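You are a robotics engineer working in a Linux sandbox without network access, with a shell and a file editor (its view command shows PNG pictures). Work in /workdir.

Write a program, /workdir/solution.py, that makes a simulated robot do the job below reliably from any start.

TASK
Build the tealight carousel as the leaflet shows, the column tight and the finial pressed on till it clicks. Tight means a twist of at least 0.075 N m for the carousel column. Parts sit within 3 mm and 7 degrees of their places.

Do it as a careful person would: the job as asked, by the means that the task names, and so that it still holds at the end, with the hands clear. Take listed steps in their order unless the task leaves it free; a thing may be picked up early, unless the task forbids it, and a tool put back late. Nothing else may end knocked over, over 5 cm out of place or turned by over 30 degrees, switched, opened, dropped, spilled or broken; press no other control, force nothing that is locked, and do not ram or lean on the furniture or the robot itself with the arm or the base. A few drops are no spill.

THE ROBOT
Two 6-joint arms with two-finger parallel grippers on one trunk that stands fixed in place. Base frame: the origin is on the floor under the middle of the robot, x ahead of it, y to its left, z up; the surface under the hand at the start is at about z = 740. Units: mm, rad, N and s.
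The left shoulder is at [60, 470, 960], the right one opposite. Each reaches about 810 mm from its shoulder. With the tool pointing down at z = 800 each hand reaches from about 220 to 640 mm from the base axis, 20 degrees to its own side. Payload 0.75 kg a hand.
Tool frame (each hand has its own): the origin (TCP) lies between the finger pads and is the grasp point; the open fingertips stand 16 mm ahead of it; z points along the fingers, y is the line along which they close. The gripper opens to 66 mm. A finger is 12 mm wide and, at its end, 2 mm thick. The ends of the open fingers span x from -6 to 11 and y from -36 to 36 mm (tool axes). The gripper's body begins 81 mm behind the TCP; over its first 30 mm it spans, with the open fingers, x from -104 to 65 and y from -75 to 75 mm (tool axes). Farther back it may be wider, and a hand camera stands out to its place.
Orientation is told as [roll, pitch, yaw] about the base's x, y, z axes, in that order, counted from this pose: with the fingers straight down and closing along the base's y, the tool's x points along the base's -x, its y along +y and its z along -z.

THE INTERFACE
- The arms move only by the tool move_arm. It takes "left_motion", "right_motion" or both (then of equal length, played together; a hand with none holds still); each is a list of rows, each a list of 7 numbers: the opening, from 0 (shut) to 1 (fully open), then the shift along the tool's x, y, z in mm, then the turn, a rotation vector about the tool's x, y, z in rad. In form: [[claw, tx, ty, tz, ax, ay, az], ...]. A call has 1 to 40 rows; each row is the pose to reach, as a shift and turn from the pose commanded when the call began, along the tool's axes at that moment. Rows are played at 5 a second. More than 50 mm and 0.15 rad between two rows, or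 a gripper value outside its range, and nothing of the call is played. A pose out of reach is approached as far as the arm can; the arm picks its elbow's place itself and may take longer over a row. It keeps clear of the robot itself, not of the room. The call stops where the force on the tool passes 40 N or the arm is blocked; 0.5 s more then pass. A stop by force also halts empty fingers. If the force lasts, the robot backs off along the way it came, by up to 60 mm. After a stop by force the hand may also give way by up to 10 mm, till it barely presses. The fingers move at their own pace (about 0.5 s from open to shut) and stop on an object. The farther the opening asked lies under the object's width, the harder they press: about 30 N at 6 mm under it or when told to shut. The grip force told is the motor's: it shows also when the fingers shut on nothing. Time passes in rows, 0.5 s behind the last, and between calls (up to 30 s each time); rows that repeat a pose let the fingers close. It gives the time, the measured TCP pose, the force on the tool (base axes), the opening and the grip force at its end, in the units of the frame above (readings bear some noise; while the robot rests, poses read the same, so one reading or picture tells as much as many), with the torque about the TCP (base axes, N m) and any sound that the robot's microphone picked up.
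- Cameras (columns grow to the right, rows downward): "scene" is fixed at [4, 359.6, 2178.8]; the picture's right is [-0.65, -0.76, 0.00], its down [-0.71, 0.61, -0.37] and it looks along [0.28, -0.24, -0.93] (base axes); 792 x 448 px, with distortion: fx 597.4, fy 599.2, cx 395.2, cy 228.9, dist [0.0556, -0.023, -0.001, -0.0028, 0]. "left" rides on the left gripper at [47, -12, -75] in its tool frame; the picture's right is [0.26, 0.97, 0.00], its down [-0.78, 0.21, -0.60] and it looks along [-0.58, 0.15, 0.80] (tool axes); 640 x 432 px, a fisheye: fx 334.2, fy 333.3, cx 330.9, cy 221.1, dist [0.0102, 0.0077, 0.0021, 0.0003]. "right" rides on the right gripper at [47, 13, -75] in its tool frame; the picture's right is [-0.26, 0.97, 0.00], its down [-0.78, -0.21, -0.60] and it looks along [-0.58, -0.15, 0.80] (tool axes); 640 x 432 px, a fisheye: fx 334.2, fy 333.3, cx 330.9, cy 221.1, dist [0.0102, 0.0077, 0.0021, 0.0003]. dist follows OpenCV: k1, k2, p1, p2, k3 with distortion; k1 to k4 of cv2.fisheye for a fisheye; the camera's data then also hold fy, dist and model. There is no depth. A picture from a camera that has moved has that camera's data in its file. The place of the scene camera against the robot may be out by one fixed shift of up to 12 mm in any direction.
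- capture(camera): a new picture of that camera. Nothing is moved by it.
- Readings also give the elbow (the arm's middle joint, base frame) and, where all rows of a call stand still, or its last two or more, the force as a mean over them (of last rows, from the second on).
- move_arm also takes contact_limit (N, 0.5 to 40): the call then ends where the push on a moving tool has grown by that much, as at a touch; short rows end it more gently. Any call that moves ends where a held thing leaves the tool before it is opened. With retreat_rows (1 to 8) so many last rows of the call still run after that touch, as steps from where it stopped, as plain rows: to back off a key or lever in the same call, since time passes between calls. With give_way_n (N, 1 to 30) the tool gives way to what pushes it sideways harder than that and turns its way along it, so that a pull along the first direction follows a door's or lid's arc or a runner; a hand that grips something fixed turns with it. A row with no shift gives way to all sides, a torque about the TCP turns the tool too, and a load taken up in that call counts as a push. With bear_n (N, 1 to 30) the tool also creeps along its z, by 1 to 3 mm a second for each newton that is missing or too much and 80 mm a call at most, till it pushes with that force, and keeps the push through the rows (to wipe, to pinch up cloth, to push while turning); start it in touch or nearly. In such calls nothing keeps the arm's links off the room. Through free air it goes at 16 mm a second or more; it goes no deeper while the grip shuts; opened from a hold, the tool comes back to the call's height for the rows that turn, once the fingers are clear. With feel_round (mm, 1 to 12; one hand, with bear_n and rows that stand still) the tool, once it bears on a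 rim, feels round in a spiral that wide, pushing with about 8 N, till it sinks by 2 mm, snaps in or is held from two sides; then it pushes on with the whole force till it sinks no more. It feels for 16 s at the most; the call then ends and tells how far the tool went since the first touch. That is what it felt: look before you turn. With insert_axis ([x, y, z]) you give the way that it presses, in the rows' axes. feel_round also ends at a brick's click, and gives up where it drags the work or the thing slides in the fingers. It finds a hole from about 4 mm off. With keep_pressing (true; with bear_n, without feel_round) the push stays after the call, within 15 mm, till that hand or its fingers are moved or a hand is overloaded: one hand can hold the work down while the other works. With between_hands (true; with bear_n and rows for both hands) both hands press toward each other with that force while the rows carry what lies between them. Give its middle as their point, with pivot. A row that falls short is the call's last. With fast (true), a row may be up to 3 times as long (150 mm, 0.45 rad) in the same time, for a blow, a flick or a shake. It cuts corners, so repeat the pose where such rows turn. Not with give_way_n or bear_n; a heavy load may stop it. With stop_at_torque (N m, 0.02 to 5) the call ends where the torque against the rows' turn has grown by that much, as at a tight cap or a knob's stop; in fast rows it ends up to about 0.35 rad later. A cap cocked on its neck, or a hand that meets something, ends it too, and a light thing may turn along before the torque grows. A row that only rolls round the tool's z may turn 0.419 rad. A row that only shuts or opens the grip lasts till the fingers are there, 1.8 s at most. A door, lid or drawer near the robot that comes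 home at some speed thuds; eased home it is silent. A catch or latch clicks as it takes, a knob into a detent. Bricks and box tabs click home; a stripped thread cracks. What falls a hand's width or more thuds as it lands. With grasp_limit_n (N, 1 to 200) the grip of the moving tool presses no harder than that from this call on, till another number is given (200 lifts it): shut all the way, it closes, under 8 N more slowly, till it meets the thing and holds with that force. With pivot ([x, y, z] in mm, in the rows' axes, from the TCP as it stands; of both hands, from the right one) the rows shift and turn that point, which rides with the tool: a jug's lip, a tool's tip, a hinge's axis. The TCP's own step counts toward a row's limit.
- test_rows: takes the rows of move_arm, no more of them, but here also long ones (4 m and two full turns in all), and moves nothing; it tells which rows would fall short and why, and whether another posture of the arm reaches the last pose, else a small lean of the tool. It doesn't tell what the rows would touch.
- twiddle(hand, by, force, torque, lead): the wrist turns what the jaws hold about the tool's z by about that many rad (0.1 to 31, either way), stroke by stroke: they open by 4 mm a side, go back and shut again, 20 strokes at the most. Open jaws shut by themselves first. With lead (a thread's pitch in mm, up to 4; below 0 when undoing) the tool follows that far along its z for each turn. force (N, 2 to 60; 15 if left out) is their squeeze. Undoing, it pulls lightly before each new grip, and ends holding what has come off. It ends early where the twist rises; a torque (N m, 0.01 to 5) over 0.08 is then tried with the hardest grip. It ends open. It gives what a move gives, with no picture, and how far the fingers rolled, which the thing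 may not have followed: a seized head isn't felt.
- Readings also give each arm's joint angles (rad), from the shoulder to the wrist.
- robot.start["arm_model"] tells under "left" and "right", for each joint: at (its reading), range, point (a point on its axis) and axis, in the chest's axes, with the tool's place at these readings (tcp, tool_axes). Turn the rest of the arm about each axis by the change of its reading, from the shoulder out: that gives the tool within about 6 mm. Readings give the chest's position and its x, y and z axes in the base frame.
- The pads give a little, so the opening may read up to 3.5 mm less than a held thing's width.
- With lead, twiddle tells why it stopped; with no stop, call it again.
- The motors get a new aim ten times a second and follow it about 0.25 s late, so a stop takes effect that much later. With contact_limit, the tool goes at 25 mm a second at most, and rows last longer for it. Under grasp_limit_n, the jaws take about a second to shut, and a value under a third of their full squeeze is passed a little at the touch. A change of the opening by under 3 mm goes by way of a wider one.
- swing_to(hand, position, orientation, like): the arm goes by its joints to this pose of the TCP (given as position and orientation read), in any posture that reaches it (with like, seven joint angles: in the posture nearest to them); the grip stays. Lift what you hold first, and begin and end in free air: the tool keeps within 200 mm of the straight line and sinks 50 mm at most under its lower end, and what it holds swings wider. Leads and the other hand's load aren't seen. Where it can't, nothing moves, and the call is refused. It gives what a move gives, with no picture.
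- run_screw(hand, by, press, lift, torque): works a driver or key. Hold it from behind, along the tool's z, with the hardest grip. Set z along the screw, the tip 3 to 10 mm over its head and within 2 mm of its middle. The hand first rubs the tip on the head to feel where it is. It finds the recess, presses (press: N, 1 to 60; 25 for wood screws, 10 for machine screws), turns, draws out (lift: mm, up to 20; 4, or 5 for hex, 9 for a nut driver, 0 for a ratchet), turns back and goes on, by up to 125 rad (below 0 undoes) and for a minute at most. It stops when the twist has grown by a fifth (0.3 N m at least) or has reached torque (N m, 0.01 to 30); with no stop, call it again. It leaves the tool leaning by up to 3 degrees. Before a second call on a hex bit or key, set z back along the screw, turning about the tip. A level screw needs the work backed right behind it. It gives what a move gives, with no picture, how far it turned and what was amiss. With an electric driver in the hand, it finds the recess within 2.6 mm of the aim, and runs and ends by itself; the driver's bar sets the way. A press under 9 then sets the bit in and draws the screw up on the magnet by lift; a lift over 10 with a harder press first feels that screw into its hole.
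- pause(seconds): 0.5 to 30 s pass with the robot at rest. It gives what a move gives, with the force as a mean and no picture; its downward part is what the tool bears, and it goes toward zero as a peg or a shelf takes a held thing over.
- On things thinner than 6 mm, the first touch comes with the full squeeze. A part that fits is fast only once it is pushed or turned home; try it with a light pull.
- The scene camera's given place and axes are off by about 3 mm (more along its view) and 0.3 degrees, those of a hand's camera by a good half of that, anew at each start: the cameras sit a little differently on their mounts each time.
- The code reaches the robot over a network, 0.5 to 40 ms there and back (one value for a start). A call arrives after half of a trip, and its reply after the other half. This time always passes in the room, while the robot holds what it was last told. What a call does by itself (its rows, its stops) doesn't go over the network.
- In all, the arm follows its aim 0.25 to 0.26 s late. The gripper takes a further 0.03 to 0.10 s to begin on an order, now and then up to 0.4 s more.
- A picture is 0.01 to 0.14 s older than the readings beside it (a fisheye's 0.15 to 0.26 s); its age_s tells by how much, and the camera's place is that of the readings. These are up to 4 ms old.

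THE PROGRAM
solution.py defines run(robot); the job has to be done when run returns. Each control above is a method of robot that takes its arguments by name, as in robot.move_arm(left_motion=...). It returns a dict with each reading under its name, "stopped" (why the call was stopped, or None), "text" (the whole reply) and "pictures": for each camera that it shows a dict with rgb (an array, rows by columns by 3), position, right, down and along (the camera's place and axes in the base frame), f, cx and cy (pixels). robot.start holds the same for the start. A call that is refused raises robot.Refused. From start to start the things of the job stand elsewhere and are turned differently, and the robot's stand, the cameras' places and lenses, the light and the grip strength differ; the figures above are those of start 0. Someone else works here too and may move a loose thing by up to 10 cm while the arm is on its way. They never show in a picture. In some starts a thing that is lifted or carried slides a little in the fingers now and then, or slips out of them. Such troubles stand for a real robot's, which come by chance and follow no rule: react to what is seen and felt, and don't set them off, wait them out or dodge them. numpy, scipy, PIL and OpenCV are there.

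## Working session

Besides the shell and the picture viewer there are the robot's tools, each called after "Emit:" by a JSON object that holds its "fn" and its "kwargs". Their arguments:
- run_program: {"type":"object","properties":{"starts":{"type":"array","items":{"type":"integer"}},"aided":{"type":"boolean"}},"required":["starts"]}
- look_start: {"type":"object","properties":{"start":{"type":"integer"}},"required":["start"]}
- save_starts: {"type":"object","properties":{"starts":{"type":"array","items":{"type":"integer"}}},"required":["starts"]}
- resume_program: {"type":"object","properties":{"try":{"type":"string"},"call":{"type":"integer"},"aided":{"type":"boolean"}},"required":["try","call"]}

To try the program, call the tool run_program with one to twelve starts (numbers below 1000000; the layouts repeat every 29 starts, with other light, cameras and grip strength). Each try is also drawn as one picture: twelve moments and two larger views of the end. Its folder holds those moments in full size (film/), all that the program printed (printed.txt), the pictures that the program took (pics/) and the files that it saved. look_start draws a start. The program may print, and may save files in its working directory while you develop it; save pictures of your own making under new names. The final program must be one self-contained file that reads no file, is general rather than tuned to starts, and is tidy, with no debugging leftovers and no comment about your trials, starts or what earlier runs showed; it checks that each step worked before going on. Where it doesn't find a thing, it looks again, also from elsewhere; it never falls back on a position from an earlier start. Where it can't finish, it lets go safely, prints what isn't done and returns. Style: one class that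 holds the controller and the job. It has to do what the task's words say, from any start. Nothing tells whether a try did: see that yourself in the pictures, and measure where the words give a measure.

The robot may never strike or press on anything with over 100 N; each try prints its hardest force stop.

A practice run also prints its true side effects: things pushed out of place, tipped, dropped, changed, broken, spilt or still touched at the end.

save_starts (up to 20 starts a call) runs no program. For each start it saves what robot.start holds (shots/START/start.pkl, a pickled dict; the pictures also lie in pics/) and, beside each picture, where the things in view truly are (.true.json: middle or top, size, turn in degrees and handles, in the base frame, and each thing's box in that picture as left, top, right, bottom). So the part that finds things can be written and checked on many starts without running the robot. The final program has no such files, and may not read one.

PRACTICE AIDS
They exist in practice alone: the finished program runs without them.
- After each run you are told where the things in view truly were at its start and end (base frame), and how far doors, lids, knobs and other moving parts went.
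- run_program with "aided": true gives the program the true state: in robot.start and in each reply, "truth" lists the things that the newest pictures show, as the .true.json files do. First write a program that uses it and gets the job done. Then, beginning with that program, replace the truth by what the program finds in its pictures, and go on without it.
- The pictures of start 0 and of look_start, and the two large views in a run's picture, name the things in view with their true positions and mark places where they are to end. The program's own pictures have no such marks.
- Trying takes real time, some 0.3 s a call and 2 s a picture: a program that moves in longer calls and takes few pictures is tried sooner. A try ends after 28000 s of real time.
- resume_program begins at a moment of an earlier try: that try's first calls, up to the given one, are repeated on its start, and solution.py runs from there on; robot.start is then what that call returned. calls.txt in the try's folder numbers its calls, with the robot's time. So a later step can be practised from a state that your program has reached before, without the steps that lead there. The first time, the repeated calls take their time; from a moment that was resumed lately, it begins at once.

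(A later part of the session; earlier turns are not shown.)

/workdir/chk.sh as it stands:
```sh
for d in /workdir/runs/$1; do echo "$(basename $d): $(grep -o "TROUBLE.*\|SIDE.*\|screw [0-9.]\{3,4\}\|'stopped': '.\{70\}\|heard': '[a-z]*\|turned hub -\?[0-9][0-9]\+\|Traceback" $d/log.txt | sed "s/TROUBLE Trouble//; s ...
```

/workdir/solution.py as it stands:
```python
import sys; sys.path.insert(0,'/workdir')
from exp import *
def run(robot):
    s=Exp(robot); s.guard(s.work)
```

Emit:
{"fn": "run_program", "kwargs": {"starts": [2013,2014,2015,2016,2017,2018,2019,2020,2021,2022,2023,2034]}}

```text
start 2013: the program ran to its end; ended at 1434 s after 969 calls; force stops 0; side effects: none; picture: runs/046_start2013/film.png
truly, at the start (base frame, mm): beeswax tealight middle [270.0, 267.0, 754.0], turned -66.0 degrees; beeswax tealight middle [324.0, 35.0, 756.0], turned 160.0 degrees; beeswax tealight middle [282.0, -73.0, 756.0], turned 78.0 degrees; beeswax tealight middle [309.0, -300.0, 756.0], turned -133.0 degrees; carousel base middle [498.0, -31.0, 764.0], turned -91.0 degrees; green deck middle [652.0, 312.0, 758.0], turned 144.0 degrees; wooden tulip middle [311.0, -234.0, 767.0], turned -171.0 degrees; wooden tulip middle [379.0, -374.0, 767.0], turned -80.0 degrees; wooden tulip middle [559.0, -146.0, 767.0], turned -97.0 degrees; vane hub middle [489.0, -455.0, 750.0], turned 18.0 degrees; card vane middle [280.0, 132.0, 758.0], turned 103.0 degrees; card vane middle [409.0, 418.0, 747.0], turned 15.0 degrees; card vane middle [441.0, 172.0, 755.0], turned -17.0 degrees; card vane middle [405.0, -195.0, 769.0], turned 0.0 degrees; card vane middle [501.0, -249.0, 762.0], turned 115.0 degrees; card vane middle [405.0, -315.0, 769.0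], turned 0.0 degrees
truly, at the end (base frame, mm): beeswax tealight middle [442.0, 26.0, 778.0], turned 7.0 degrees; beeswax tealight middle [357.0, 55.0, 778.0], turned 180.0 degrees; beeswax tealight middle [328.0, -30.0, 778.0], turned 10.0 degrees; beeswax tealight middle [413.0, -58.0, 778.0], turned -15.0 degrees; carousel base middle [385.0, -2.0, 764.0], turned -109.0 degrees; green deck middle [384.0, -1.0, 827.0], turned 112.0 degrees; wooden tulip middle [367.0, -23.0, 837.0], turned 118.0 degrees; wooden tulip middle [374.0, 23.0, 837.0], turned -78.0 degrees; wooden tulip middle [411.0, -5.0, 837.0], turned -135.0 degrees; vane hub middle [384.0, -2.0, 870.0], turned 139.0 degrees; card vane middle [430.0, -41.0, 881.0], turned -41.0 degrees; card vane middle [395.0, 57.0, 881.0], turned 79.0 degrees; card vane middle [339.0, 37.0, 881.0], turned 139.0 degrees; card vane middle [328.0, -22.0, 881.0], turned -161.0 degrees; card vane middle [441.0, 18.0, 881.0], turned 19.0 degrees; card vane middle [373.0, -61.0, 881.0], turned -101.0 degrees
The carousel is built.
end 969 1434s cpu 169 {'base': 1, 'tealight': 4, 'column': 1, 'deck': 1, 'tulip': 3, 'hub': 1, 'vane': 6, 'finial': 1}

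start 2014: the program ran to its end; ended at 1261 s after 801 calls; force stops 0; side effects: none; picture: runs/046_start2014/film.png
truly, at the start (base frame, mm): beeswax tealight middle [571.0, 305.0, 756.0], turned 143.0 degrees; beeswax tealight middle [462.0, 125.0, 756.0], turned 170.0 degrees; beeswax tealight middle [426.0, -134.0, 756.0], turned -160.0 degrees; beeswax tealight middle [323.0, 2.0, 756.0], turned 133.0 degrees; carousel base middle [484.0, 0.0, 764.0], turned -90.0 degrees; green deck middle [451.0, 447.0, 753.0], turned 175.0 degrees; wooden tulip middle [344.0, -212.0, 767.0], turned -28.0 degrees; wooden tulip middle [326.0, -329.0, 767.0], turned -108.0 degrees; wooden tulip middle [445.0, -188.0, 767.0], turned -161.0 degrees; vane hub middle [508.0, -163.0, 758.0], turned 167.0 degrees; card vane middle [298.0, 358.0, 753.0], turned 125.0 degrees; card vane middle [452.0, 217.0, 755.0], turned 48.0 degrees; card vane middle [283.0, 226.0, 753.0], turned 111.0 degrees; card vane middle [512.0, -276.0, 762.0], turned -98.0 degrees; card vane middle [509.0, -399.0, 751.0], turned -32.0 degrees; card vane middle [637.0, -333.0, 751.0], turned -151.0 degrees
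truly, at the end (base frame, mm): beeswax tealight middle [414.0, -50.0, 778.0], turned 65.0 degrees; beeswax tealight middle [421.0, 39.0, 778.0], turned 64.0 degrees; beeswax tealight middle [324.0, -42.0, 778.0], turned -130.0 degrees; beeswax tealight middle [331.0, 46.0, 778.0], turned 113.0 degrees; carousel base middle [373.0, -2.0, 764.0], turned -95.0 degrees; green deck middle [372.0, -2.0, 827.0], turned 68.0 degrees; wooden tulip middle [389.0, -23.0, 837.0], turned 72.0 degrees; wooden tulip middle [346.0, -5.0, 837.0], turned 114.0 degrees; vane hub middle [372.0, -2.0, 870.0], turned 172.0 degrees; card vane middle [432.0, -10.0, 881.0], turned -8.0 degrees; card vane middle [313.0, 6.0, 881.0], turned 172.0 degrees; card vane middle [350.0, 54.0, 881.0], turned 112.0 degrees; card vane middle [409.0, 46.0, 881.0], turned 52.0 degrees; card vane middle [395.0, -57.0, 881.0], turned -68.0 degrees; card vane middle [336.0, -49.0, 881.0], turned -128.0 degrees; carousel column middle [373.0, -2.0, 830.0], turned -118.0 degrees
The carousel is built.
end 801 1262s cpu 167 {'base': 1, 'tealight': 4, 'column': 1, 'deck': 1, 'tulip': 3, 'hub': 1, 'vane': 6, 'finial': 1}

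start 2015: the program ran to its end; ended at 1411 s after 910 calls; force stops 0; side effects: none; picture: runs/046_start2015/film.png
truly, at the start (base frame, mm): beeswax tealight middle [616.0, -112.0, 756.0], turned -180.0 degrees; beeswax tealight middle [308.0, 254.0, 756.0], turned -157.0 degrees; beeswax tealight middle [324.0, -135.0, 756.0], turned -70.0 degrees; beeswax tealight middle [307.0, -52.0, 756.0], turned -15.0 degrees; carousel base middle [484.0, -100.0, 764.0], turned -90.0 degrees; green deck middle [453.0, 55.0, 761.0], turned 4.0 degrees; wooden tulip middle [657.0, -386.0, 759.0], turned 149.0 degrees; wooden tulip middle [643.0, -470.0, 759.0], turned 5.0 degrees; wooden tulip middle [287.0, -372.0, 767.0], turned 113.0 degrees; vane hub middle [523.0, -255.0, 758.0], turned -2.0 degrees; card vane middle [404.0, 215.0, 769.0], turned 0.0 degrees; card vane middle [286.0, 72.0, 752.0], turned 55.0 degrees; card vane middle [429.0, 299.0, 751.0], turned -137.0 degrees; card vane middle [436.0, -267.0, 762.0], turned -16.0 degrees; card vane middle [323.0, -479.0, 761.0], turned 145.0 degrees; card vane middle [490.0, -523.0, 751.0], turned 70.0 degrees
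truly, at the end (base frame, mm): beeswax tealight middle [433.0, 17.0, 778.0], turned 153.0 degrees; beeswax tealight middle [343.0, 29.0, 778.0], turned 171.0 degrees; beeswax tealight middle [421.0, -72.0, 778.0], turned -167.0 degrees; beeswax tealight middle [331.0, -59.0, 778.0], turned -59.0 degrees; carousel base middle [382.0, -22.0, 764.0], turned -98.0 degrees; green deck middle [382.0, -22.0, 827.0], turned -54.0 degrees; wooden tulip middle [393.0, 2.0, 837.0], turned -155.0 degrees; wooden tulip middle [397.0, -44.0, 837.0], turned 153.0 degrees; wooden tulip middle [355.0, -25.0, 837.0], turned -134.0 degrees; vane hub middle [381.0, -22.0, 870.0], turned -14.0 degrees; card vane middle [423.0, 21.0, 881.0], turned 46.0 degrees; card vane middle [365.0, 36.0, 881.0], turned 106.0 degrees; card vane middle [323.0, -7.0, 881.0], turned 166.0 degrees; card vane middle [340.0, -64.0, 881.0], turned -134.0 degrees; card vane middle [439.0, -36.0, 881.0], turned -14.0 degrees; card vane middle [398.0, -79.0, 881.0], turned -74.0 degrees
The carousel is built.
end 910 1411s cpu 178 {'base': 1, 'tealight': 4, 'column': 1, 'deck': 1, 'tulip': 3, 'hub': 1, 'vane': 6, 'finial': 1}

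start 2016: the program ran to its end; ended at 1364 s after 860 calls; force stops 0; side effects: none; picture: runs/046_start2016/film.png
truly, at the start (base frame, mm): beeswax tealight middle [538.0, 152.0, 756.0], turned 111.0 degrees; beeswax tealight middle [552.0, -122.0, 756.0], turned -87.0 degrees; beeswax tealight middle [437.0, 132.0, 756.0], turned 136.0 degrees; beeswax tealight middle [547.0, -252.0, 756.0], turned 2.0 degrees; carousel base middle [534.0, 0.0, 764.0], turned -90.0 degrees; green deck middle [352.0, 301.0, 761.0], turned -99.0 degrees; wooden tulip middle [557.0, -335.0, 767.0], turned -32.0 degrees; wooden tulip middle [454.0, -353.0, 767.0], turned -156.0 degrees; wooden tulip middle [470.0, -204.0, 767.0], turned 156.0 degrees; vane hub middle [633.0, -156.0, 758.0], turned -116.0 degrees; card vane middle [716.0, 337.0, 751.0], turned -8.0 degrees; card vane middle [544.0, 414.0, 754.0], turned -12.0 degrees; card vane middle [479.0, 237.0, 755.0], turned -13.0 degrees; card vane middle [708.0, -295.0, 751.0], turned -24.0 degrees; card vane middle [393.0, -229.0, 764.0], turned -76.0 degrees; card vane middle [351.0, -84.0, 753.0], turned 124.0 degrees
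truly, at the end (base frame, mm): beeswax tealight middle [465.0, 28.0, 778.0], turned 105.0 degrees; beeswax tealight middle [439.0, -58.0, 778.0], turned -97.0 degrees; beeswax tealight middle [379.0, 55.0, 778.0], turned 53.0 degrees; beeswax tealight middle [352.0, -31.0, 778.0], turned -55.0 degrees; carousel base middle [409.0, -1.0, 764.0], turned -107.0 degrees; green deck middle [409.0, -2.0, 827.0], turned 128.0 degrees; wooden tulip middle [392.0, 19.0, 837.0], turned 81.0 degrees; wooden tulip middle [398.0, -27.0, 837.0], turned -126.0 degrees; vane hub middle [409.0, -2.0, 870.0], turned -77.0 degrees; card vane middle [466.0, -19.0, 881.0], turned -17.0 degrees; card vane middle [452.0, 39.0, 881.0], turned 43.0 degrees; card vane middle [351.0, 16.0, 881.0], turned 163.0 degrees; card vane middle [422.0, -60.0, 881.0], turned -77.0 degrees; card vane middle [365.0, -42.0, 881.0], turned -137.0 degrees; card vane middle [395.0, 57.0, 881.0], turned 103.0 degrees; carousel column middle [409.0, -1.0, 830.0], turned -109.0 degrees
The carousel is built.
end 860 1364s cpu 186 {'base': 1, 'tealight': 4, 'column': 1, 'deck': 1, 'tulip': 3, 'hub': 1, 'vane': 6, 'finial': 1}

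start 2017: the program ran to its end; ended at 1291 s after 817 calls; force stops 0; side effects: none; picture: runs/046_start2017/film.png
truly, at the start (base frame, mm): beeswax tealight middle [308.0, 300.0, 756.0], turned -169.0 degrees; beeswax tealight middle [348.0, 66.0, 756.0], turned 56.0 degrees; beeswax tealight middle [324.0, -35.0, 756.0], turned -70.0 degrees; beeswax tealight middle [514.0, -249.0, 756.0], turned -98.0 degrees; carousel base middle [484.0, 0.0, 764.0], turned -90.0 degrees; green deck middle [613.0, 356.0, 761.0], turned 139.0 degrees; wooden tulip middle [593.0, -386.0, 767.0], turned -40.0 degrees; wooden tulip middle [477.0, -306.0, 767.0], turned -95.0 degrees; wooden tulip middle [500.0, -357.0, 767.0], turned 93.0 degrees; vane hub middle [624.0, -320.0, 758.0], turned -169.0 degrees; card vane middle [430.0, 227.0, 762.0], turned 80.0 degrees; card vane middle [271.0, 182.0, 754.0], turned 68.0 degrees; card vane middle [334.0, 405.0, 751.0], turned 116.0 degrees; card vane middle [440.0, -157.0, 762.0], turned -44.0 degrees; card vane middle [385.0, -364.0, 753.0], turned -120.0 degrees; card vane middle [286.0, -277.0, 752.0], turned -80.0 degrees
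truly, at the end (base frame, mm): beeswax tealight middle [414.0, 34.0, 778.0], turned 31.0 degrees; beeswax tealight middle [325.0, 38.0, 778.0], turned -6.0 degrees; beeswax tealight middle [319.0, -52.0, 778.0], turned -49.0 degrees; beeswax tealight middle [410.0, -56.0, 778.0], turned -170.0 degrees; carousel base middle [367.0, -9.0, 764.0], turned -93.0 degrees; green deck middle [366.0, -9.0, 827.0], turned 43.0 degrees; wooden tulip middle [386.0, 10.0, 837.0], turned -7.0 degrees; wooden tulip middle [340.0, -2.0, 837.0], turned -56.0 degrees; wooden tulip middle [373.0, -35.0, 837.0], turned -117.0 degrees; vane hub middle [367.0, -9.0, 870.0], turned -68.0 degrees; card vane middle [403.0, 39.0, 882.0], turned 53.0 degrees; card vane middle [345.0, 47.0, 881.0], turned 112.0 degrees; card vane middle [426.0, -18.0, 881.0], turned -8.0 degrees; card vane middle [308.0, 0.0, 881.0], turned 172.0 degrees; card vane middle [330.0, -56.0, 881.0], turned -128.0 degrees; card vane middle [389.0, -64.0, 881.0], turned -68.0 degrees
The carousel is built.
end 817 1291s cpu 168 {'base': 1, 'tealight': 4, 'column': 1, 'deck': 1, 'tulip': 3, 'hub': 1, 'vane': 6, 'finial': 1}

start 2018: the program ran to its end; ended at 1166 s after 741 calls; force stops 0; side effects: none; picture: runs/046_start2018/film.png
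truly, at the start (base frame, mm): beeswax tealight middle [551.0, 284.0, 756.0], turned -106.0 degrees; beeswax tealight middle [367.0, 215.0, 756.0], turned 166.0 degrees; beeswax tealight middle [553.0, 173.0, 756.0], turned 168.0 degrees; beeswax tealight middle [537.0, -206.0, 756.0], turned 77.0 degrees; carousel base middle [534.0, 0.0, 764.0], turned -90.0 degrees; green deck middle [643.0, 410.0, 758.0], turned 109.0 degrees; wooden tulip middle [401.0, -370.0, 767.0], turned 36.0 degrees; wooden tulip middle [555.0, -156.0, 767.0], turned 134.0 degrees; wooden tulip middle [551.0, -340.0, 767.0], turned -65.0 degrees; vane hub middle [632.0, -163.0, 758.0], turned -52.0 degrees; card vane middle [519.0, 433.0, 747.0], turned 40.0 degrees; card vane middle [348.0, 300.0, 752.0], turned 15.0 degrees; card vane middle [464.0, 153.0, 760.0], turned 82.0 degrees; card vane middle [374.0, -203.0, 761.0], turned -125.0 degrees; card vane middle [392.0, -305.0, 763.0], turned -34.0 degrees; card vane middle [548.0, -427.0, 749.0], turned 133.0 degrees
truly, at the end (base frame, mm): beeswax tealight middle [454.0, 35.0, 778.0], turned -129.0 degrees; beeswax tealight middle [365.0, 45.0, 778.0], turned 40.0 degrees; beeswax tealight middle [443.0, -55.0, 778.0], turned 175.0 degrees; beeswax tealight middle [354.0, -43.0, 778.0], turned 8.0 degrees; carousel base middle [404.0, -4.0, 764.0], turned -97.0 degrees; green deck middle [404.0, -5.0, 827.0], turned -44.0 degrees; wooden tulip middle [411.0, 21.0, 837.0], turned 179.0 degrees; wooden tulip middle [378.0, -12.0, 837.0], turned -17.0 degrees; vane hub middle [403.0, -4.0, 870.0], turned -72.0 degrees; card vane middle [345.0, 9.0, 881.0], turned 168.0 degrees; card vane middle [462.0, -17.0, 881.0], turned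 -12.0 degrees; card vane middle [385.0, 53.0, 881.0], turned 108.0 degrees; card vane middle [363.0, -48.0, 881.0], turned -132.0 degrees; card vane middle [421.0, -61.0, 881.0], turned -72.0 degrees; card vane middle [444.0, 40.0, 881.0], turned 48.0 degrees; carousel column middle [404.0, -4.0, 830.0], turned -135.0 degrees
The carousel is built.
end 741 1166s cpu 162 {'base': 1, 'tealight': 4, 'column': 1, 'deck': 1, 'tulip': 3, 'hub': 1, 'vane': 6, 'finial': 1}

start 2019: the program ran to its end; ended at 1225 s after 773 calls; force stops 0; side effects: none; picture: runs/046_start2019/film.png
truly, at the start (base frame, mm): beeswax tealight middle [484.0, 128.0, 756.0], turned 2.0 degrees; beeswax tealight middle [290.0, 184.0, 756.0], turned -173.0 degrees; beeswax tealight middle [341.0, -159.0, 756.0], turned 101.0 degrees; beeswax tealight middle [286.0, -144.0, 756.0], turned 86.0 degrees; carousel base middle [485.0, -22.0, 764.0], turned -90.0 degrees; green deck middle [626.0, 373.0, 760.0], turned -3.0 degrees; wooden tulip middle [628.0, -306.0, 767.0], turned -163.0 degrees; wooden tulip middle [390.0, -162.0, 767.0], turned -142.0 degrees; wooden tulip middle [526.0, -279.0, 767.0], turned -104.0 degrees; vane hub middle [597.0, -200.0, 758.0], turned 171.0 degrees; card vane middle [449.0, 319.0, 762.0], turned 20.0 degrees; card vane middle [309.0, 342.0, 753.0], turned 94.0 degrees; card vane middle [407.0, 173.0, 769.0], turned 0.0 degrees; card vane middle [474.0, -183.0, 762.0], turned 179.0 degrees; card vane middle [294.0, -292.0, 755.0], turned -109.0 degrees; card vane middle [630.0, -384.0, 758.0], turned -34.0 degrees
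truly, at the end (base frame, mm): beeswax tealight middle [418.0, 44.0, 778.0], turned -4.0 degrees; beeswax tealight middle [328.0, 51.0, 778.0], turned -157.0 degrees; beeswax tealight middle [322.0, -38.0, 778.0], turned 115.0 degrees; beeswax tealight middle [411.0, -45.0, 778.0], turned -34.0 degrees; carousel base middle [370.0, 3.0, 764.0], turned -94.0 degrees; green deck middle [370.0, 3.0, 827.0], turned -55.0 degrees; wooden tulip middle [381.0, 27.0, 837.0], turned -106.0 degrees; wooden tulip middle [385.0, -19.0, 837.0], turned -29.0 degrees; wooden tulip middle [343.0, 1.0, 837.0], turned -103.0 degrees; vane hub middle [370.0, 3.0, 870.0], turned 167.0 degrees; card vane middle [353.0, 61.0, 881.0], turned 107.0 degrees; card vane middle [411.0, 47.0, 881.0], turned 47.0 degrees; card vane middle [311.0, 17.0, 881.0], turned 167.0 degrees; card vane middle [387.0, -54.0, 881.0], turned -73.0 degrees; card vane middle [329.0, -41.0, 881.0], turned -133.0 degrees; card vane middle [428.0, -11.0, 881.0], turned -13.0 degrees
The carousel is built.
end 773 1225s cpu 182 {'base': 1, 'tealight': 4, 'column': 1, 'deck': 1, 'tulip': 3, 'hub': 1, 'vane': 6, 'finial': 1}

start 2020: the program ran to its end; ended at 1195 s after 789 calls; force stops 0; side effects: none; picture: runs/046_start2020/film.png
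truly, at the start (base frame, mm): beeswax tealight middle [298.0, 27.0, 756.0], turned 91.0 degrees; beeswax tealight middle [290.0, 200.0, 756.0], turned 17.0 degrees; beeswax tealight middle [324.0, -35.0, 756.0], turned -70.0 degrees; beeswax tealight middle [410.0, 167.0, 756.0], turned -63.0 degrees; carousel base middle [507.0, 7.0, 764.0], turned -94.0 degrees; green deck middle [549.0, 270.0, 761.0], turned -91.0 degrees; wooden tulip middle [301.0, -323.0, 767.0], turned -71.0 degrees; wooden tulip middle [613.0, -303.0, 767.0], turned 120.0 degrees; wooden tulip middle [357.0, -152.0, 767.0], turned -8.0 degrees; vane hub middle [575.0, -192.0, 758.0], turned 54.0 degrees; card vane middle [405.0, 315.0, 769.0], turned 0.0 degrees; card vane middle [519.0, 415.0, 747.0], turned 167.0 degrees; card vane middle [401.0, 407.0, 751.0], turned 134.0 degrees; card vane middle [405.0, -195.0, 769.0], turned 0.0 degrees; card vane middle [574.0, -416.0, 751.0], turned 36.0 degrees; card vane middle [278.0, -152.0, 751.0], turned 57.0 degrees
truly, at the end (base frame, mm): beeswax tealight middle [329.0, 48.0, 778.0], turned 48.0 degrees; beeswax tealight middle [404.0, -55.0, 778.0], turned 85.0 degrees; beeswax tealight middle [314.0, -41.0, 778.0], turned -87.0 degrees; beeswax tealight middle [418.0, 35.0, 778.0], turned 175.0 degrees; carousel base middle [366.0, -3.0, 764.0], turned -99.0 degrees; green deck middle [367.0, -4.0, 827.0], turned -118.0 degrees; wooden tulip middle [393.0, -3.0, 837.0], turned 83.0 degrees; wooden tulip middle [353.0, 19.0, 837.0], turned 47.0 degrees; vane hub middle [366.0, -3.0, 870.0], turned 40.0 degrees; card vane middle [412.0, 35.0, 881.0], turned 40.0 degrees; card vane middle [310.0, 18.0, 881.0], turned 160.0 degrees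; card vane middle [356.0, 56.0, 881.0], turned 100.0 degrees; card vane middle [376.0, -62.0, 881.0], turned -80.0 degrees; card vane middle [422.0, -24.0, 881.0], turned -20.0 degrees; card vane middle [320.0, -41.0, 881.0], turned -140.0 degrees; carousel column middle [366.0, -3.0, 830.0], turned -137.0 degrees
The carousel is built.
end 789 1195s cpu 130 {'base': 1, 'tealight': 4, 'column': 1, 'deck': 1, 'tulip': 3, 'hub': 1, 'vane': 6, 'finial': 1}

start 2021: the program ran to its end; ended at 1177 s after 775 calls; force stops 0; side effects: none; picture: runs/046_start2021/film.png
truly, at the start (base frame, mm): beeswax tealight middle [317.0, 77.0, 753.0], turned -98.0 degrees; beeswax tealight middle [334.0, -113.0, 756.0], turned -101.0 degrees; beeswax tealight middle [482.0, 80.0, 756.0], turned -116.0 degrees; beeswax tealight middle [383.0, 77.0, 756.0], turned -142.0 degrees; carousel base middle [521.0, -74.0, 764.0], turned 90.0 degrees; green deck middle [670.0, 256.0, 761.0], turned -102.0 degrees; wooden tulip middle [608.0, -224.0, 767.0], turned 40.0 degrees; wooden tulip middle [652.0, -348.0, 767.0], turned -86.0 degrees; wooden tulip middle [492.0, -219.0, 767.0], turned 42.0 degrees; vane hub middle [549.0, -217.0, 758.0], turned -14.0 degrees; card vane middle [498.0, 307.0, 752.0], turned -81.0 degrees; card vane middle [478.0, 187.0, 755.0], turned 69.0 degrees; card vane middle [389.0, 353.0, 751.0], turned 127.0 degrees; card vane middle [617.0, -452.0, 752.0], turned -164.0 degrees; card vane middle [505.0, -438.0, 752.0], turned -34.0 degrees; card vane middle [335.0, -348.0, 758.0], turned 98.0 degrees
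truly, at the end (base frame, mm): beeswax tealight middle [366.0, 33.0, 778.0], turned -164.0 degrees; beeswax tealight middle [363.0, -58.0, 778.0], turned -104.0 degrees; beeswax tealight middle [453.0, -60.0, 778.0], turned -83.0 degrees; beeswax tealight middle [456.0, 29.0, 778.0], turned -106.0 degrees; carousel base middle [409.0, -14.0, 764.0], turned 88.0 degrees; green deck middle [409.0, -14.0, 827.0], turned -137.0 degrees; wooden tulip middle [403.0, 12.0, 837.0], turned 11.0 degrees; wooden tulip middle [389.0, -33.0, 837.0], turned 72.0 degrees; vane hub middle [409.0, -14.0, 870.0], turned 15.0 degrees; card vane middle [367.0, 28.0, 881.0], turned 135.0 degrees; card vane middle [425.0, 44.0, 881.0], turned 75.0 degrees; card vane middle [452.0, -56.0, 881.0], turned -45.0 degrees; card vane middle [351.0, -30.0, 881.0], turned -165.0 degrees; card vane middle [394.0, -72.0, 881.0], turned -105.0 degrees; card vane middle [467.0, 1.0, 881.0], turned 15.0 degrees; carousel column middle [409.0, -14.0, 830.0], turned -154.0 degrees
The carousel is built.
end 775 1177s cpu 140 {'base': 1, 'tealight': 4, 'column': 1, 'deck': 1, 'tulip': 3, 'hub': 1, 'vane': 6, 'finial': 1}

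start 2022: the program ran to its end; ended at 1386 s after 877 calls; force stops 0; side effects: none; picture: runs/046_start2022/film.png
truly, at the start (base frame, mm): beeswax tealight middle [270.0, 87.0, 754.0], turned 58.0 degrees; beeswax tealight middle [492.0, -212.0, 756.0], turned -42.0 degrees; beeswax tealight middle [370.0, 73.0, 756.0], turned 24.0 degrees; beeswax tealight middle [307.0, -317.0, 756.0], turned -57.0 degrees; carousel base middle [529.0, 16.0, 764.0], turned 89.0 degrees; green deck middle [435.0, 428.0, 757.0], turned 17.0 degrees; wooden tulip middle [603.0, -431.0, 759.0], turned 109.0 degrees; wooden tulip middle [650.0, -368.0, 759.0], turned 120.0 degrees; wooden tulip middle [604.0, -158.0, 767.0], turned -86.0 degrees; vane hub middle [748.0, -251.0, 750.0], turned 59.0 degrees; card vane middle [517.0, 291.0, 762.0], turned -10.0 degrees; card vane middle [405.0, 255.0, 769.0], turned 0.0 degrees; card vane middle [353.0, 173.0, 759.0], turned -18.0 degrees; card vane middle [405.0, -195.0, 769.0], turned 0.0 degrees; card vane middle [366.0, -437.0, 750.0], turned -157.0 degrees; card vane middle [493.0, -280.0, 762.0], turned 2.0 degrees
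truly, at the end (base frame, mm): beeswax tealight middle [411.0, 32.0, 778.0], turned -123.0 degrees; beeswax tealight middle [388.0, -54.0, 778.0], turned -144.0 degrees; beeswax tealight middle [324.0, 56.0, 778.0], turned 15.0 degrees; beeswax tealight middle [301.0, -31.0, 778.0], turned -76.0 degrees; carousel base middle [356.0, 1.0, 764.0], turned 75.0 degrees; green deck middle [356.0, 1.0, 827.0], turned -154.0 degrees; wooden tulip middle [331.0, -11.0, 837.0], turned 142.0 degrees; wooden tulip middle [378.0, -14.0, 837.0], turned -150.0 degrees; wooden tulip middle [357.0, 28.0, 837.0], turned -33.0 degrees; vane hub middle [356.0, 1.0, 870.0], turned 47.0 degrees; card vane middle [517.0, 291.0, 762.0], turned -10.0 degrees; card vane middle [522.0, 167.0, 755.0], turned 36.0 degrees; card vane middle [297.0, 14.0, 880.0], turned 167.0 degrees; card vane middle [373.0, -57.0, 880.0], turned -73.0 degrees; card vane middle [366.0, -437.0, 750.0], turned -157.0 degrees; card vane middle [493.0, -280.0, 762.0], turned 2.0 degrees
Given up: no try worked. Not done: vane, vane, vane, vane, finial.
end 877 1386s cpu 132 {'base': 1, 'tealight': 4, 'column': 1, 'deck': 1, 'tulip': 3, 'hub': 1, 'vane': 2}

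start 2023: the program ran to its end; ended at 1093 s after 732 calls; force stops 0; side effects: none; picture: runs/046_start2023/film.png
truly, at the start (base frame, mm): beeswax tealight middle [315.0, 259.0, 756.0], turned -15.0 degrees; beeswax tealight middle [291.0, 32.0, 756.0], turned -152.0 degrees; beeswax tealight middle [342.0, -129.0, 756.0], turned 49.0 degrees; beeswax tealight middle [299.0, 139.0, 756.0], turned -45.0 degrees; carousel base middle [507.0, 22.0, 764.0], turned 97.0 degrees; green deck middle [554.0, 245.0, 761.0], turned -90.0 degrees; wooden tulip middle [307.0, -345.0, 767.0], turned 1.0 degrees; wooden tulip middle [492.0, -243.0, 767.0], turned -13.0 degrees; wooden tulip middle [641.0, -274.0, 759.0], turned -115.0 degrees; vane hub middle [597.0, -181.0, 758.0], turned -161.0 degrees; card vane middle [358.0, 398.0, 751.0], turned -142.0 degrees; card vane middle [405.0, 255.0, 769.0], turned 0.0 degrees; card vane middle [405.0, 195.0, 769.0], turned 0.0 degrees; card vane middle [458.0, -144.0, 762.0], turned -35.0 degrees; card vane middle [422.0, -406.0, 748.0], turned 177.0 degrees; card vane middle [597.0, -396.0, 748.0], turned -167.0 degrees
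truly, at the end (base frame, mm): beeswax tealight middle [416.0, -50.0, 778.0], turned 84.0 degrees; beeswax tealight middle [318.0, 31.0, 778.0], turned -115.0 degrees; beeswax tealight middle [326.0, -59.0, 778.0], turned 25.0 degrees; beeswax tealight middle [408.0, 40.0, 778.0], turned 44.0 degrees; carousel base middle [367.0, -10.0, 764.0], turned 95.0 degrees; green deck middle [367.0, -10.0, 827.0], turned -123.0 degrees; wooden tulip middle [394.0, -11.0, 837.0], turned 149.0 degrees; wooden tulip middle [353.0, -33.0, 837.0], turned 52.0 degrees; wooden tulip middle [355.0, 14.0, 837.0], turned -165.0 degrees; vane hub middle [367.0, -10.0, 870.0], turned -161.0 degrees; card vane middle [322.0, 29.0, 881.0], turned 139.0 degrees; card vane middle [424.0, 9.0, 883.0], turned 19.0 degrees; card vane middle [379.0, 49.0, 881.0], turned 79.0 degrees; card vane middle [311.0, -30.0, 881.0], turned -161.0 degrees; card vane middle [356.0, -69.0, 881.0], turned -101.0 degrees; card vane middle [412.0, -50.0, 881.0], turned -41.0 degrees
The carousel is built.
end 732 1093s cpu 126 {'base': 1, 'tealight': 4, 'column': 1, 'deck': 1, 'tulip': 3, 'hub': 1, 'vane': 6, 'finial': 1}

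start 2034: the program ran to its end; ended at 1335 s after 834 calls; force stops 0; side effects: none; picture: runs/046_start2034/film.png
truly, at the start (base frame, mm): beeswax tealight middle [343.0, 144.0, 756.0], turned 105.0 degrees; beeswax tealight middle [405.0, -14.0, 756.0], turned 103.0 degrees; beeswax tealight middle [358.0, -288.0, 756.0], turned 81.0 degrees; beeswax tealight middle [341.0, 219.0, 756.0], turned -142.0 degrees; carousel base middle [573.0, -14.0, 764.0], turned 173.0 degrees; green deck middle [707.0, 309.0, 758.0], turned -12.0 degrees; wooden tulip middle [406.0, -393.0, 759.0], turned 168.0 degrees; wooden tulip middle [713.0, -371.0, 759.0], turned -118.0 degrees; wooden tulip middle [362.0, -366.0, 767.0], turned 102.0 degrees; vane hub middle [661.0, -256.0, 758.0], turned -3.0 degrees; card vane middle [463.0, 422.0, 750.0], turned 6.0 degrees; card vane middle [477.0, 278.0, 760.0], turned 102.0 degrees; card vane middle [575.0, 434.0, 750.0], turned 22.0 degrees; card vane middle [618.0, -445.0, 747.0], turned -122.0 degrees; card vane middle [488.0, -203.0, 761.0], turned 152.0 degrees; card vane middle [529.0, -345.0, 755.0], turned -110.0 degrees
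truly, at the end (base frame, mm): beeswax tealight middle [376.0, 53.0, 778.0], turned 39.0 degrees; beeswax tealight middle [350.0, -33.0, 778.0], turned -126.0 degrees; beeswax tealight middle [435.0, -59.0, 778.0], turned -146.0 degrees; beeswax tealight middle [462.0, 26.0, 778.0], turned 114.0 degrees; carousel base middle [405.0, -3.0, 764.0], turned 163.0 degrees; green deck middle [406.0, -3.0, 827.0], turned -29.0 degrees; wooden tulip middle [406.0, 25.0, 837.0], turned -31.0 degrees; wooden tulip middle [382.0, -17.0, 837.0], turned 13.0 degrees; vane hub middle [405.0, -3.0, 870.0], turned -11.0 degrees; card vane middle [444.0, 42.0, 881.0], turned 49.0 degrees; card vane middle [386.0, 54.0, 881.0], turned 109.0 degrees; card vane middle [464.0, -14.0, 881.0], turned -11.0 degrees; card vane middle [425.0, -59.0, 881.0], turned -71.0 degrees; card vane middle [366.0, -48.0, 881.0], turned -131.0 degrees; card vane middle [347.0, 8.0, 881.0], turned 169.0 degrees; carousel column middle [405.0, -3.0, 830.0], turned -99.0 degrees
The carousel is built.
end 834 1335s cpu 215 {'base': 1, 'tealight': 4, 'column': 1, 'deck': 1, 'tulip': 3, 'hub': 1, 'vane': 6, 'finial': 1}
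```

```bash
cd /workdir && cp good_044.py solution.py; sh chk.sh '046*'; grep -n "MARK" runs/046_start2022/log.txt | tail -22 | tr '\n' ';'
```

```text
046_start2013: screw 0.38;snap;
046_start2014: screw 0.29;snap;
046_start2015: ('the deck is no longer there');screw 0.30;('the fingers do not get round the tulip');('the fingers do not get round the tulip');snap;
046_start2016: ('the base is no longer there');screw 0.32;('the vane has shifted in the fingers');('the fingers do not get round the finial');('a place is out of reach');snap;
046_start2017: screw 0.35;snap;
046_start2018: screw 0.35;('the vane is no longer there');snap;
046_start2019: screw 0.4;snap;
046_start2020: screw 0.28;('the vane is not fully in');snap;
046_start2021: screw 0.39;snap;
046_start2022: screw 0.29;SIDE LOOK hub;SIDE LOOK hub;SIDE LOOK hub;SIDE LOOK hub;('the vane does not go in');('the fingers do not get round the vane');('the fingers do not get round the vane');('the fingers do not get round the vane');('the fingers do not get round the vane');('the fingers do not get round the vane');('the fingers do not get round the vane');('the fingers do not get round the vane');('the fingers do not get round the vane');('the fingers do not get round the vane');('the fingers do not get round the vane');('the fingers do not get round the vane');('the fingers do not get round the vane');('the fingers do not get round the vane');Traceback;
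046_start2023: screw 0.32;snap;
046_start2034: screw 0.24;snap;
96:235/397s MARK m6 ['tightening'] try 0;104:340/544s MARK m7 ['deck'] try 0;122:377/596s MARK m8 ['tulip'] try 0;140:407/640s MARK m9 ['tulip'] try 0;159:439/682s MARK m10 ['tulip'] try 0;177:471/721s MARK m11 ['hub'] try 0;193:504/764s MARK m12 ['vane'] try 0;212:536/812s MARK m13 ['vane'] try 0;231:566/856s MARK m14 ['vane'] try 0;285:673/1062s MARK m15 ['vane'] try 1;291:688/1086s MARK m16 ['vane'] try 2;297:703/1106s MARK m17 ['vane'] try 3;303:719/1134s MARK m18 ['vane'] try 4;309:735/1161s MARK m19 ['vane'] try 5;315:750/1182s MARK m20 ['vane'] try 6;321:766/1208s MARK m21 ['vane'] try 7;327:781/1229s MARK m22 ['vane'] try 8;333:796/1250s MARK m23 ['vane'] try 8;339:812/1277s MARK m24 ['vane'] try 8;345:828/1304s MARK m25 ['vane'] try 8;351:844/1331s MARK m26 ['vane'] try 8;357:860/1358s MARK m27 ['vane'] try 8;
```

```bash
cd /workdir && sed -n 193,304p runs/046_start2022/log.txt | cut -c1-250
```

```text
504/764s MARK m12 ['vane'] try 0
504/764s PICK vane left lean 12 w7 cost 4.1 open 21 [327. 186. 763.] roll -5 
507/774s   see vane  [ 0.6  0.3 -0.7  1.1 -0.2 -1.1] t0.77 a0.80 s0.78 n195 [o99]
510/778s    settle 2 -0.7 0.7 turn [-0.1 -0.8  0.4] trim [ 0.2 -1.1]
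513/782s    settle 3 0.9 0.2 turn [ 0.1 -1.3  0.1] trim [ 0.1 -1.2]
513/782s   at [ 0.4 -0.2  0.7 -0.1  1.3 -0.1]
516/784s   grip  [-0.4 -0.1 -0.9  0.6  0.3  0.3] t0.63 a0.67 s0.68 n55 w6.2 6 [o100]
519/794s   grip  [-0.3 -0.1  0.5  0.  -0.7 -0.2] t0.67 a0.73 s0.70 n53 w6.1 7 [o101]
519/794s   see base  [ 0.2 -0.1  0.  -0.  -0.  -0. ] t0.91 a0.91 s0.97 n130 [o102]
519/794s   see hub  [-0. -0. -0.  0.  0.  0.] t0.96 a0.99 s0.97 n190 [o103]
521/797s    settle 1 0.2 0.6 turn [-0.3 -0.6  0.6] trim [-0.1  0.1]
522/797s   grip  [-0.1 -0.1 -0.1 -0.   0.2 -0.2] t0.58 a0.56 s0.69 n52 w6.1 7 [o104]
522/797s   see base  [-0. -0.  0.  0. -0. -0.] t0.92 a0.95 s0.95 n113 [o105]
522/797s   see hub  [-0. -0. -0.  0.  0. -0.] t0.96 a1.00 s0.96 n186 [o106]
532/808s   pressed left -1.1 16.9(0.4;-1) 14.6(0.2;-1) 11.6(0.7;-2) 9.5(0.6;-2) 1.8(0.2;-2) -0.5(0.7;-3) -0.6(0.2;-1) -0.7(0.3;2) -0.9(0.5;2) -1.1(0.1;5)
536/812s   see base  [-0.   0.1  0.  -0.  -0.  -0. ] t0.90 a0.88 s0.98 n138 [o107]
536/812s   see deck  [-0.  0.  0. -0.  0. -0.] t0.55 a0.98 s0.37 n46 [o108]
536/812s   see hub  [-0.  0.  0. -0. -0. -0.] t0.94 a0.98 s0.95 n176 [o109]
536/812s   SEAT vane [-0.3 -0.1  0.2 -1.1 -4.7  0.1] t0.74 a0.79 s0.74 n162 [o110]
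536/812s MARK m13 ['vane'] try 0
536/812s PICK vane right lean 0 w7 cost 7.5 open 21 [ 377. -194.  766.] roll -2 
540/825s   see vane  [ 0.   0.3  0.   0.9 -0.  -0.2] t0.82 a0.97 s0.75 n122 [o111]
542/828s    settle 1 1.0 1.1 turn [0.2 0.  0.3] trim [-1.   0.6]
545/832s    settle 3 -0.1 0.6 turn [ 1.  -0.4  0.1] trim [-1.1 -0. ]
545/832s   at [-0.5  0.5 -0.2 -1.   0.4 -0.1]
548/834s   grip  [-0.4 -0.  -0.2 -0.1 -0.7 -0. ] t0.65 a0.89 s0.55 n54 w5.9 1 [o112]
550/839s   grip  [-0.1  0.2 -0.1 -0.3  0.2  0.1] t0.57 a0.69 s0.55 n54 w5.8 8 [o113]
550/839s   see base  [-0. -0. -0.  0. -0. -0.] t0.91 a0.93 s0.96 n96 [o114]
550/839s   see hub  [-0. -0. -0.  0. -0.  0.] t0.93 a0.96 s0.96 n141 [o115]
553/843s    settle 2 -0.3 1.0 turn [ 0.4 -0.1  0.5] trim [ 0.2 -1.7]
554/843s   grip  [ 0.1  0.1  0.2 -0.  -0.4  0.1] t0.51 a0.54 s0.55 n54 w5.8 8 [o116]
554/843s   see base  [ 0.   0.1 -0.   0.  -0.  -0. ] t0.91 a0.94 s0.96 n88 [o117]
554/843s   see hub  [-0.  -0.  -0.   0.  -0.   0.1] t0.90 a0.91 s0.95 n135 [o118]
562/852s   pressed left -0.6 17.3(2.0;0) 15.3(0.8;1) 12.1(0.5;-0) 11.3(0.4;2) 6.7(0.7;1) 0.2(0.5;1) -0.5(1.0;2) -0.6(0.7;5)
566/856s   see base  [ 0.   0.1 -0.   0.  -0.  -0. ] t0.90 a0.91 s0.95 n104 [o119]
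566/856s   see deck  [-0.   0.1 -0.  -0.  -0.  -0.1] t0.56 a1.00 s0.43 n21 [o120]
566/856s   see hub  [-0.1 -0.1 -0.   0.  -0.   0.1] t0.86 a0.84 s0.94 n128 [o121]
566/856s   SEAT vane [ 0.3 -0.1 -0.3  4.2 -0.7  0.1] t0.80 a0.89 s0.76 n134 [o122]
566/856s MARK m14 ['vane'] try 0
566/856s PICK vane left lean 0 w7 cost 7.9 open 21 [377. 256. 766.] roll -1 
569/864s   see vane  [-0.   0.3  0.1  0.6 -0.  -0.3] t0.72 a0.74 s0.74 n151 [o123]
572/868s    settle 2 0.8 0.5 turn [-0.2 -0.9  0.1] trim [-0.2 -2.2]
575/872s    settle 3 1.1 0.7 turn [-0.7 -1.3  0.3] trim [-1.  -3.4]
575/872s   at [ 1.  -0.5  1.   0.7  1.3 -0.3]
578/874s   grip  [-0.1 -0.2 -0.3  0.2  1.1 -0.2] t0.54 a0.51 s0.64 n57 w5.6 7 [o124]
580/878s   grip  [-0.7  0.2 -0.3 -0.2 -0.9  0.2] t0.65 a0.81 s0.60 n54 w5.6 3 [o125]
580/878s   see base  [-0.1 -0.2  0.   0.   0.   0. ] t0.94 a0.97 s0.97 n105 [o126]
580/878s   see hub  [-0. -0.  0.  0. -0.  0.] t0.94 a0.97 s0.97 n130 [o127]
585/885s    settle 4 3.8 1.8 turn [-1.  -0.1  0.6] trim [-0.5 -6.2]
586/885s   grip  [ 0.1 -0.  -0.1  0.   0.1  0.1] t0.62 a0.73 s0.60 n54 w5.6 6 [o128]
586/885s   see base  [ 0. -0.  0.  0.  0.  0.] t0.93 a0.96 s0.97 n95 [o129]
586/885s   see hub  [-0. -0.  0.  0. -0. -0.] t0.94 a0.98 s0.96 n125 [o130]
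619/917s   pressed left 109.6 22.3(3.4;-7) 24.8(3.0;-8) 24.9(2.1;-4) 24.1(1.2;-6) 25.1(1.4;-4) 24.0(1.6;-6) 25.3(1.9;-6) 27.3(2.3;-7) 28.6(2.4;-5) 28.9(1.6;-7) 31.4(3.1;-6) 33.0(3.5;-6) 34.6(4.3;-7) 38.2(2.8;-9) 41.9(3.3;-8) 44.5(3.0;-8) 46.7(4.7;-8)
623/925s    settle 1 10.1 2.0 turn [0.9 1.1 0.2] trim [0.4 1.5]
625/927s   grip  [-0.1 -0.  -0.1  0.1 -0.2  0.1] t0.61 a0.72 s0.60 n54 w5.6 6 [o131]
625/927s   see base  [ 0.1  0.2  0.   0.   0.  -0. ] t0.91 a0.91 s0.97 n115 [o132]
625/927s   see hub  [-0.   0.   0.   0.  -0.   0.1] t0.95 a0.99 s0.97 n143 [o133]
625/927s   SIDE LOOK hub
629/940s   see base  [-0.1 -0.2  0.  -0.  -0.  -0. ] t0.91 a0.88 s0.98 n193 [o134]
629/940s   see deck NO [-0.1  0.   0.   0.  -0.   0.2] t0.13 a1.00 s0.02 n53 [o135]
629/940s   see hub  [ 0.  -0.   0.   0.  -0.   0.1] t0.96 a0.99 s0.97 n197 [o136]
634/954s   grip  [-0.1 -0.  -0.1  0.1 -0.2  0. ] t0.63 a0.74 s0.61 n54 w5.6 6 [o137]
634/954s   see base  [ 0.1  0.2  0.   0.   0.  -0. ] t0.91 a0.90 s0.97 n123 [o138]
634/954s   see hub  [-0.   0.   0.   0.  -0.  -0.1] t0.96 a0.99 s0.97 n152 [o139]
634/954s   SIDE LOOK hub
638/967s   see base  [-0.1 -0.3  0.   0.  -0.  -0. ] t0.92 a0.91 s0.97 n191 [o140]
638/967s   see deck NO [-0.1  0.   0.   0.  -0.   0.2] t0.41 a0.94 s0.20 n53 [o141]
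638/967s   see hub  [ 0. -0.  0.  0. -0. -0.] t0.96 a0.99 s0.97 n197 [o142]
643/981s   grip  [-0.  -0.1 -0.3  0.2  0.3 -0.1] t0.62 a0.73 s0.60 n54 w5.6 7 [o143]
643/981s   see base  [ 0.1  0.3  0.   0.  -0.  -0. ] t0.91 a0.90 s0.97 n124 [o144]
643/981s   see hub  [-0.  0.  0.  0. -0.  0.] t0.96 a0.99 s0.97 n151 [o145]
643/981s   SIDE LOOK hub
647/994s   see base  [-0.1 -0.2  0.  -0.  -0.  -0. ] t0.91 a0.88 s0.98 n195 [o146]
647/994s   see deck  [-0.  -0.   0.  -0.  -0.  -0.2] t0.45 a1.00 s0.24 n51 [o147]
647/994s   see hub  [ 0. -0. -0.  0. -0.  0.] t0.96 a0.99 s0.97 n197 [o148]
651/1007s   grip  [-0.2  0.  -0.2 -0.1 -0.1 -0. ] t0.59 a0.67 s0.60 n54 w5.6 8 [o149]
651/1007s   see base  [ 0.1  0.2  0.   0.   0.  -0. ] t0.93 a0.96 s0.98 n103 [o150]
651/1007s   see hub  [ 0.  0.  0.  0. -0. -0.] t0.96 a1.00 s0.97 n140 [o151]
653/1011s    settle 1 11.6 2.0 turn [0.7 1.2 0.5] trim [-0.2  1.3]
655/1012s   grip  [ 0.  -0.  -0.2 -0.1 -0.1 -0.1] t0.62 a0.73 s0.61 n54 w5.6 7 [o152]
655/1012s   see base  [-0. -0.  0.  0.  0. -0.] t0.93 a0.95 s0.98 n110 [o153]
655/1012s   see hub  [-0. -0.  0.  0. -0. -0.] t0.95 a0.99 s0.97 n144 [o154]
655/1012s   SIDE LOOK hub
659/1025s   see base  [-0.1 -0.2  0.  -0.   0.  -0. ] t0.91 a0.88 s0.98 n191 [o155]
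659/1025s   see deck NO [-0. -0.  0. -0. -0.  0.] t0.23 a1.00 s0.06 n54 [o156]
659/1025s   see hub  [-0. -0.  0.  0. -0. -0.] t0.96 a0.98 s0.97 n197 [o157]
663/1039s   grip  [-0.1 -0.  -0.2 -0.2 -0.1 -0.1] t0.62 a0.75 s0.60 n54 w5.6 7 [o158]
663/1039s   see base  [ 0.   0.2  0.  -0.   0.   0. ] t0.91 a0.92 s0.98 n106 [o159]
663/1039s   see hub  [-0.  -0.   0.   0.  -0.  -0.1] t0.95 a0.99 s0.97 n140 [o160]
663/1039s TROUBLE Trouble('the vane does not go in')
663/1039s  lay down
673/1062s  find vane 2 0.84 [497. 152. 762.] [-32.  12.  29.] [o161]
673/1062s MARK m15 ['vane'] try 1
673/1062s PICK vane left lean 12 w7 cost 7.2 open 21 [497. 152. 762.] roll -32 
675/1067s   see vane  [-0.3 -0.1  0.  -0.6 -0.5  0.1] t0.74 a0.75 s0.76 n173 [o162]
680/1074s    settle 4 8.4 7.9 turn [0.9 0.7 0.2] trim [-0.  0.]
687/1084s    settle 7 9.1 8.3 turn [ 1.1  0.6 -0.3] trim [-0.  0.]
688/1086s TROUBLE Trouble('the fingers do not get round the vane')
688/1086s MARK m16 ['vane'] try 2
688/1086s PICK vane left lean 0 w7 cost 8.6 open 21 [497. 152. 762.] roll -33 
690/1088s   see vane  [ 0.5 -1.5  0.6 -0.2  0.4  1.2] t0.80 a0.76 s0.88 n173 [o163]
695/1095s    settle 4 9.3 8.1 turn [ 1.   0.6 -0.1] trim [-0.  0.]
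702/1105s    settle 7 8.1 7.3 turn [ 0.9  0.6 -0.1] trim [-0.  0.]
703/1106s TROUBLE Trouble('the fingers do not get round the vane')
703/1106s MARK m17 ['vane'] try 3
703/1106s PICK vane left lean 12 w7 cost 10.1 open 21 [497. 151. 763.] roll -33 
706/1114s   see vane  [ 0.6 -0.1 -0.2  0.2  0.1  0.2] t0.85 a0.96 s0.79 n149 [o164]
711/1122s    settle 4 8.7 6.4 turn [ 0.8  0.6 -0.2] trim [-0.  0.]
718/1132s    settle 7 8.4 7.5 turn [0.8 0.5 0.1] trim [-0.  0.]
719/1134s TROUBLE Trouble('the fingers do not get round the vane')
719/1134s MARK m18 ['vane'] try 4
719/1134s PICK vane left lean 12 w7 cost 10.4 open 21 [498. 151. 762.] roll -32 
```

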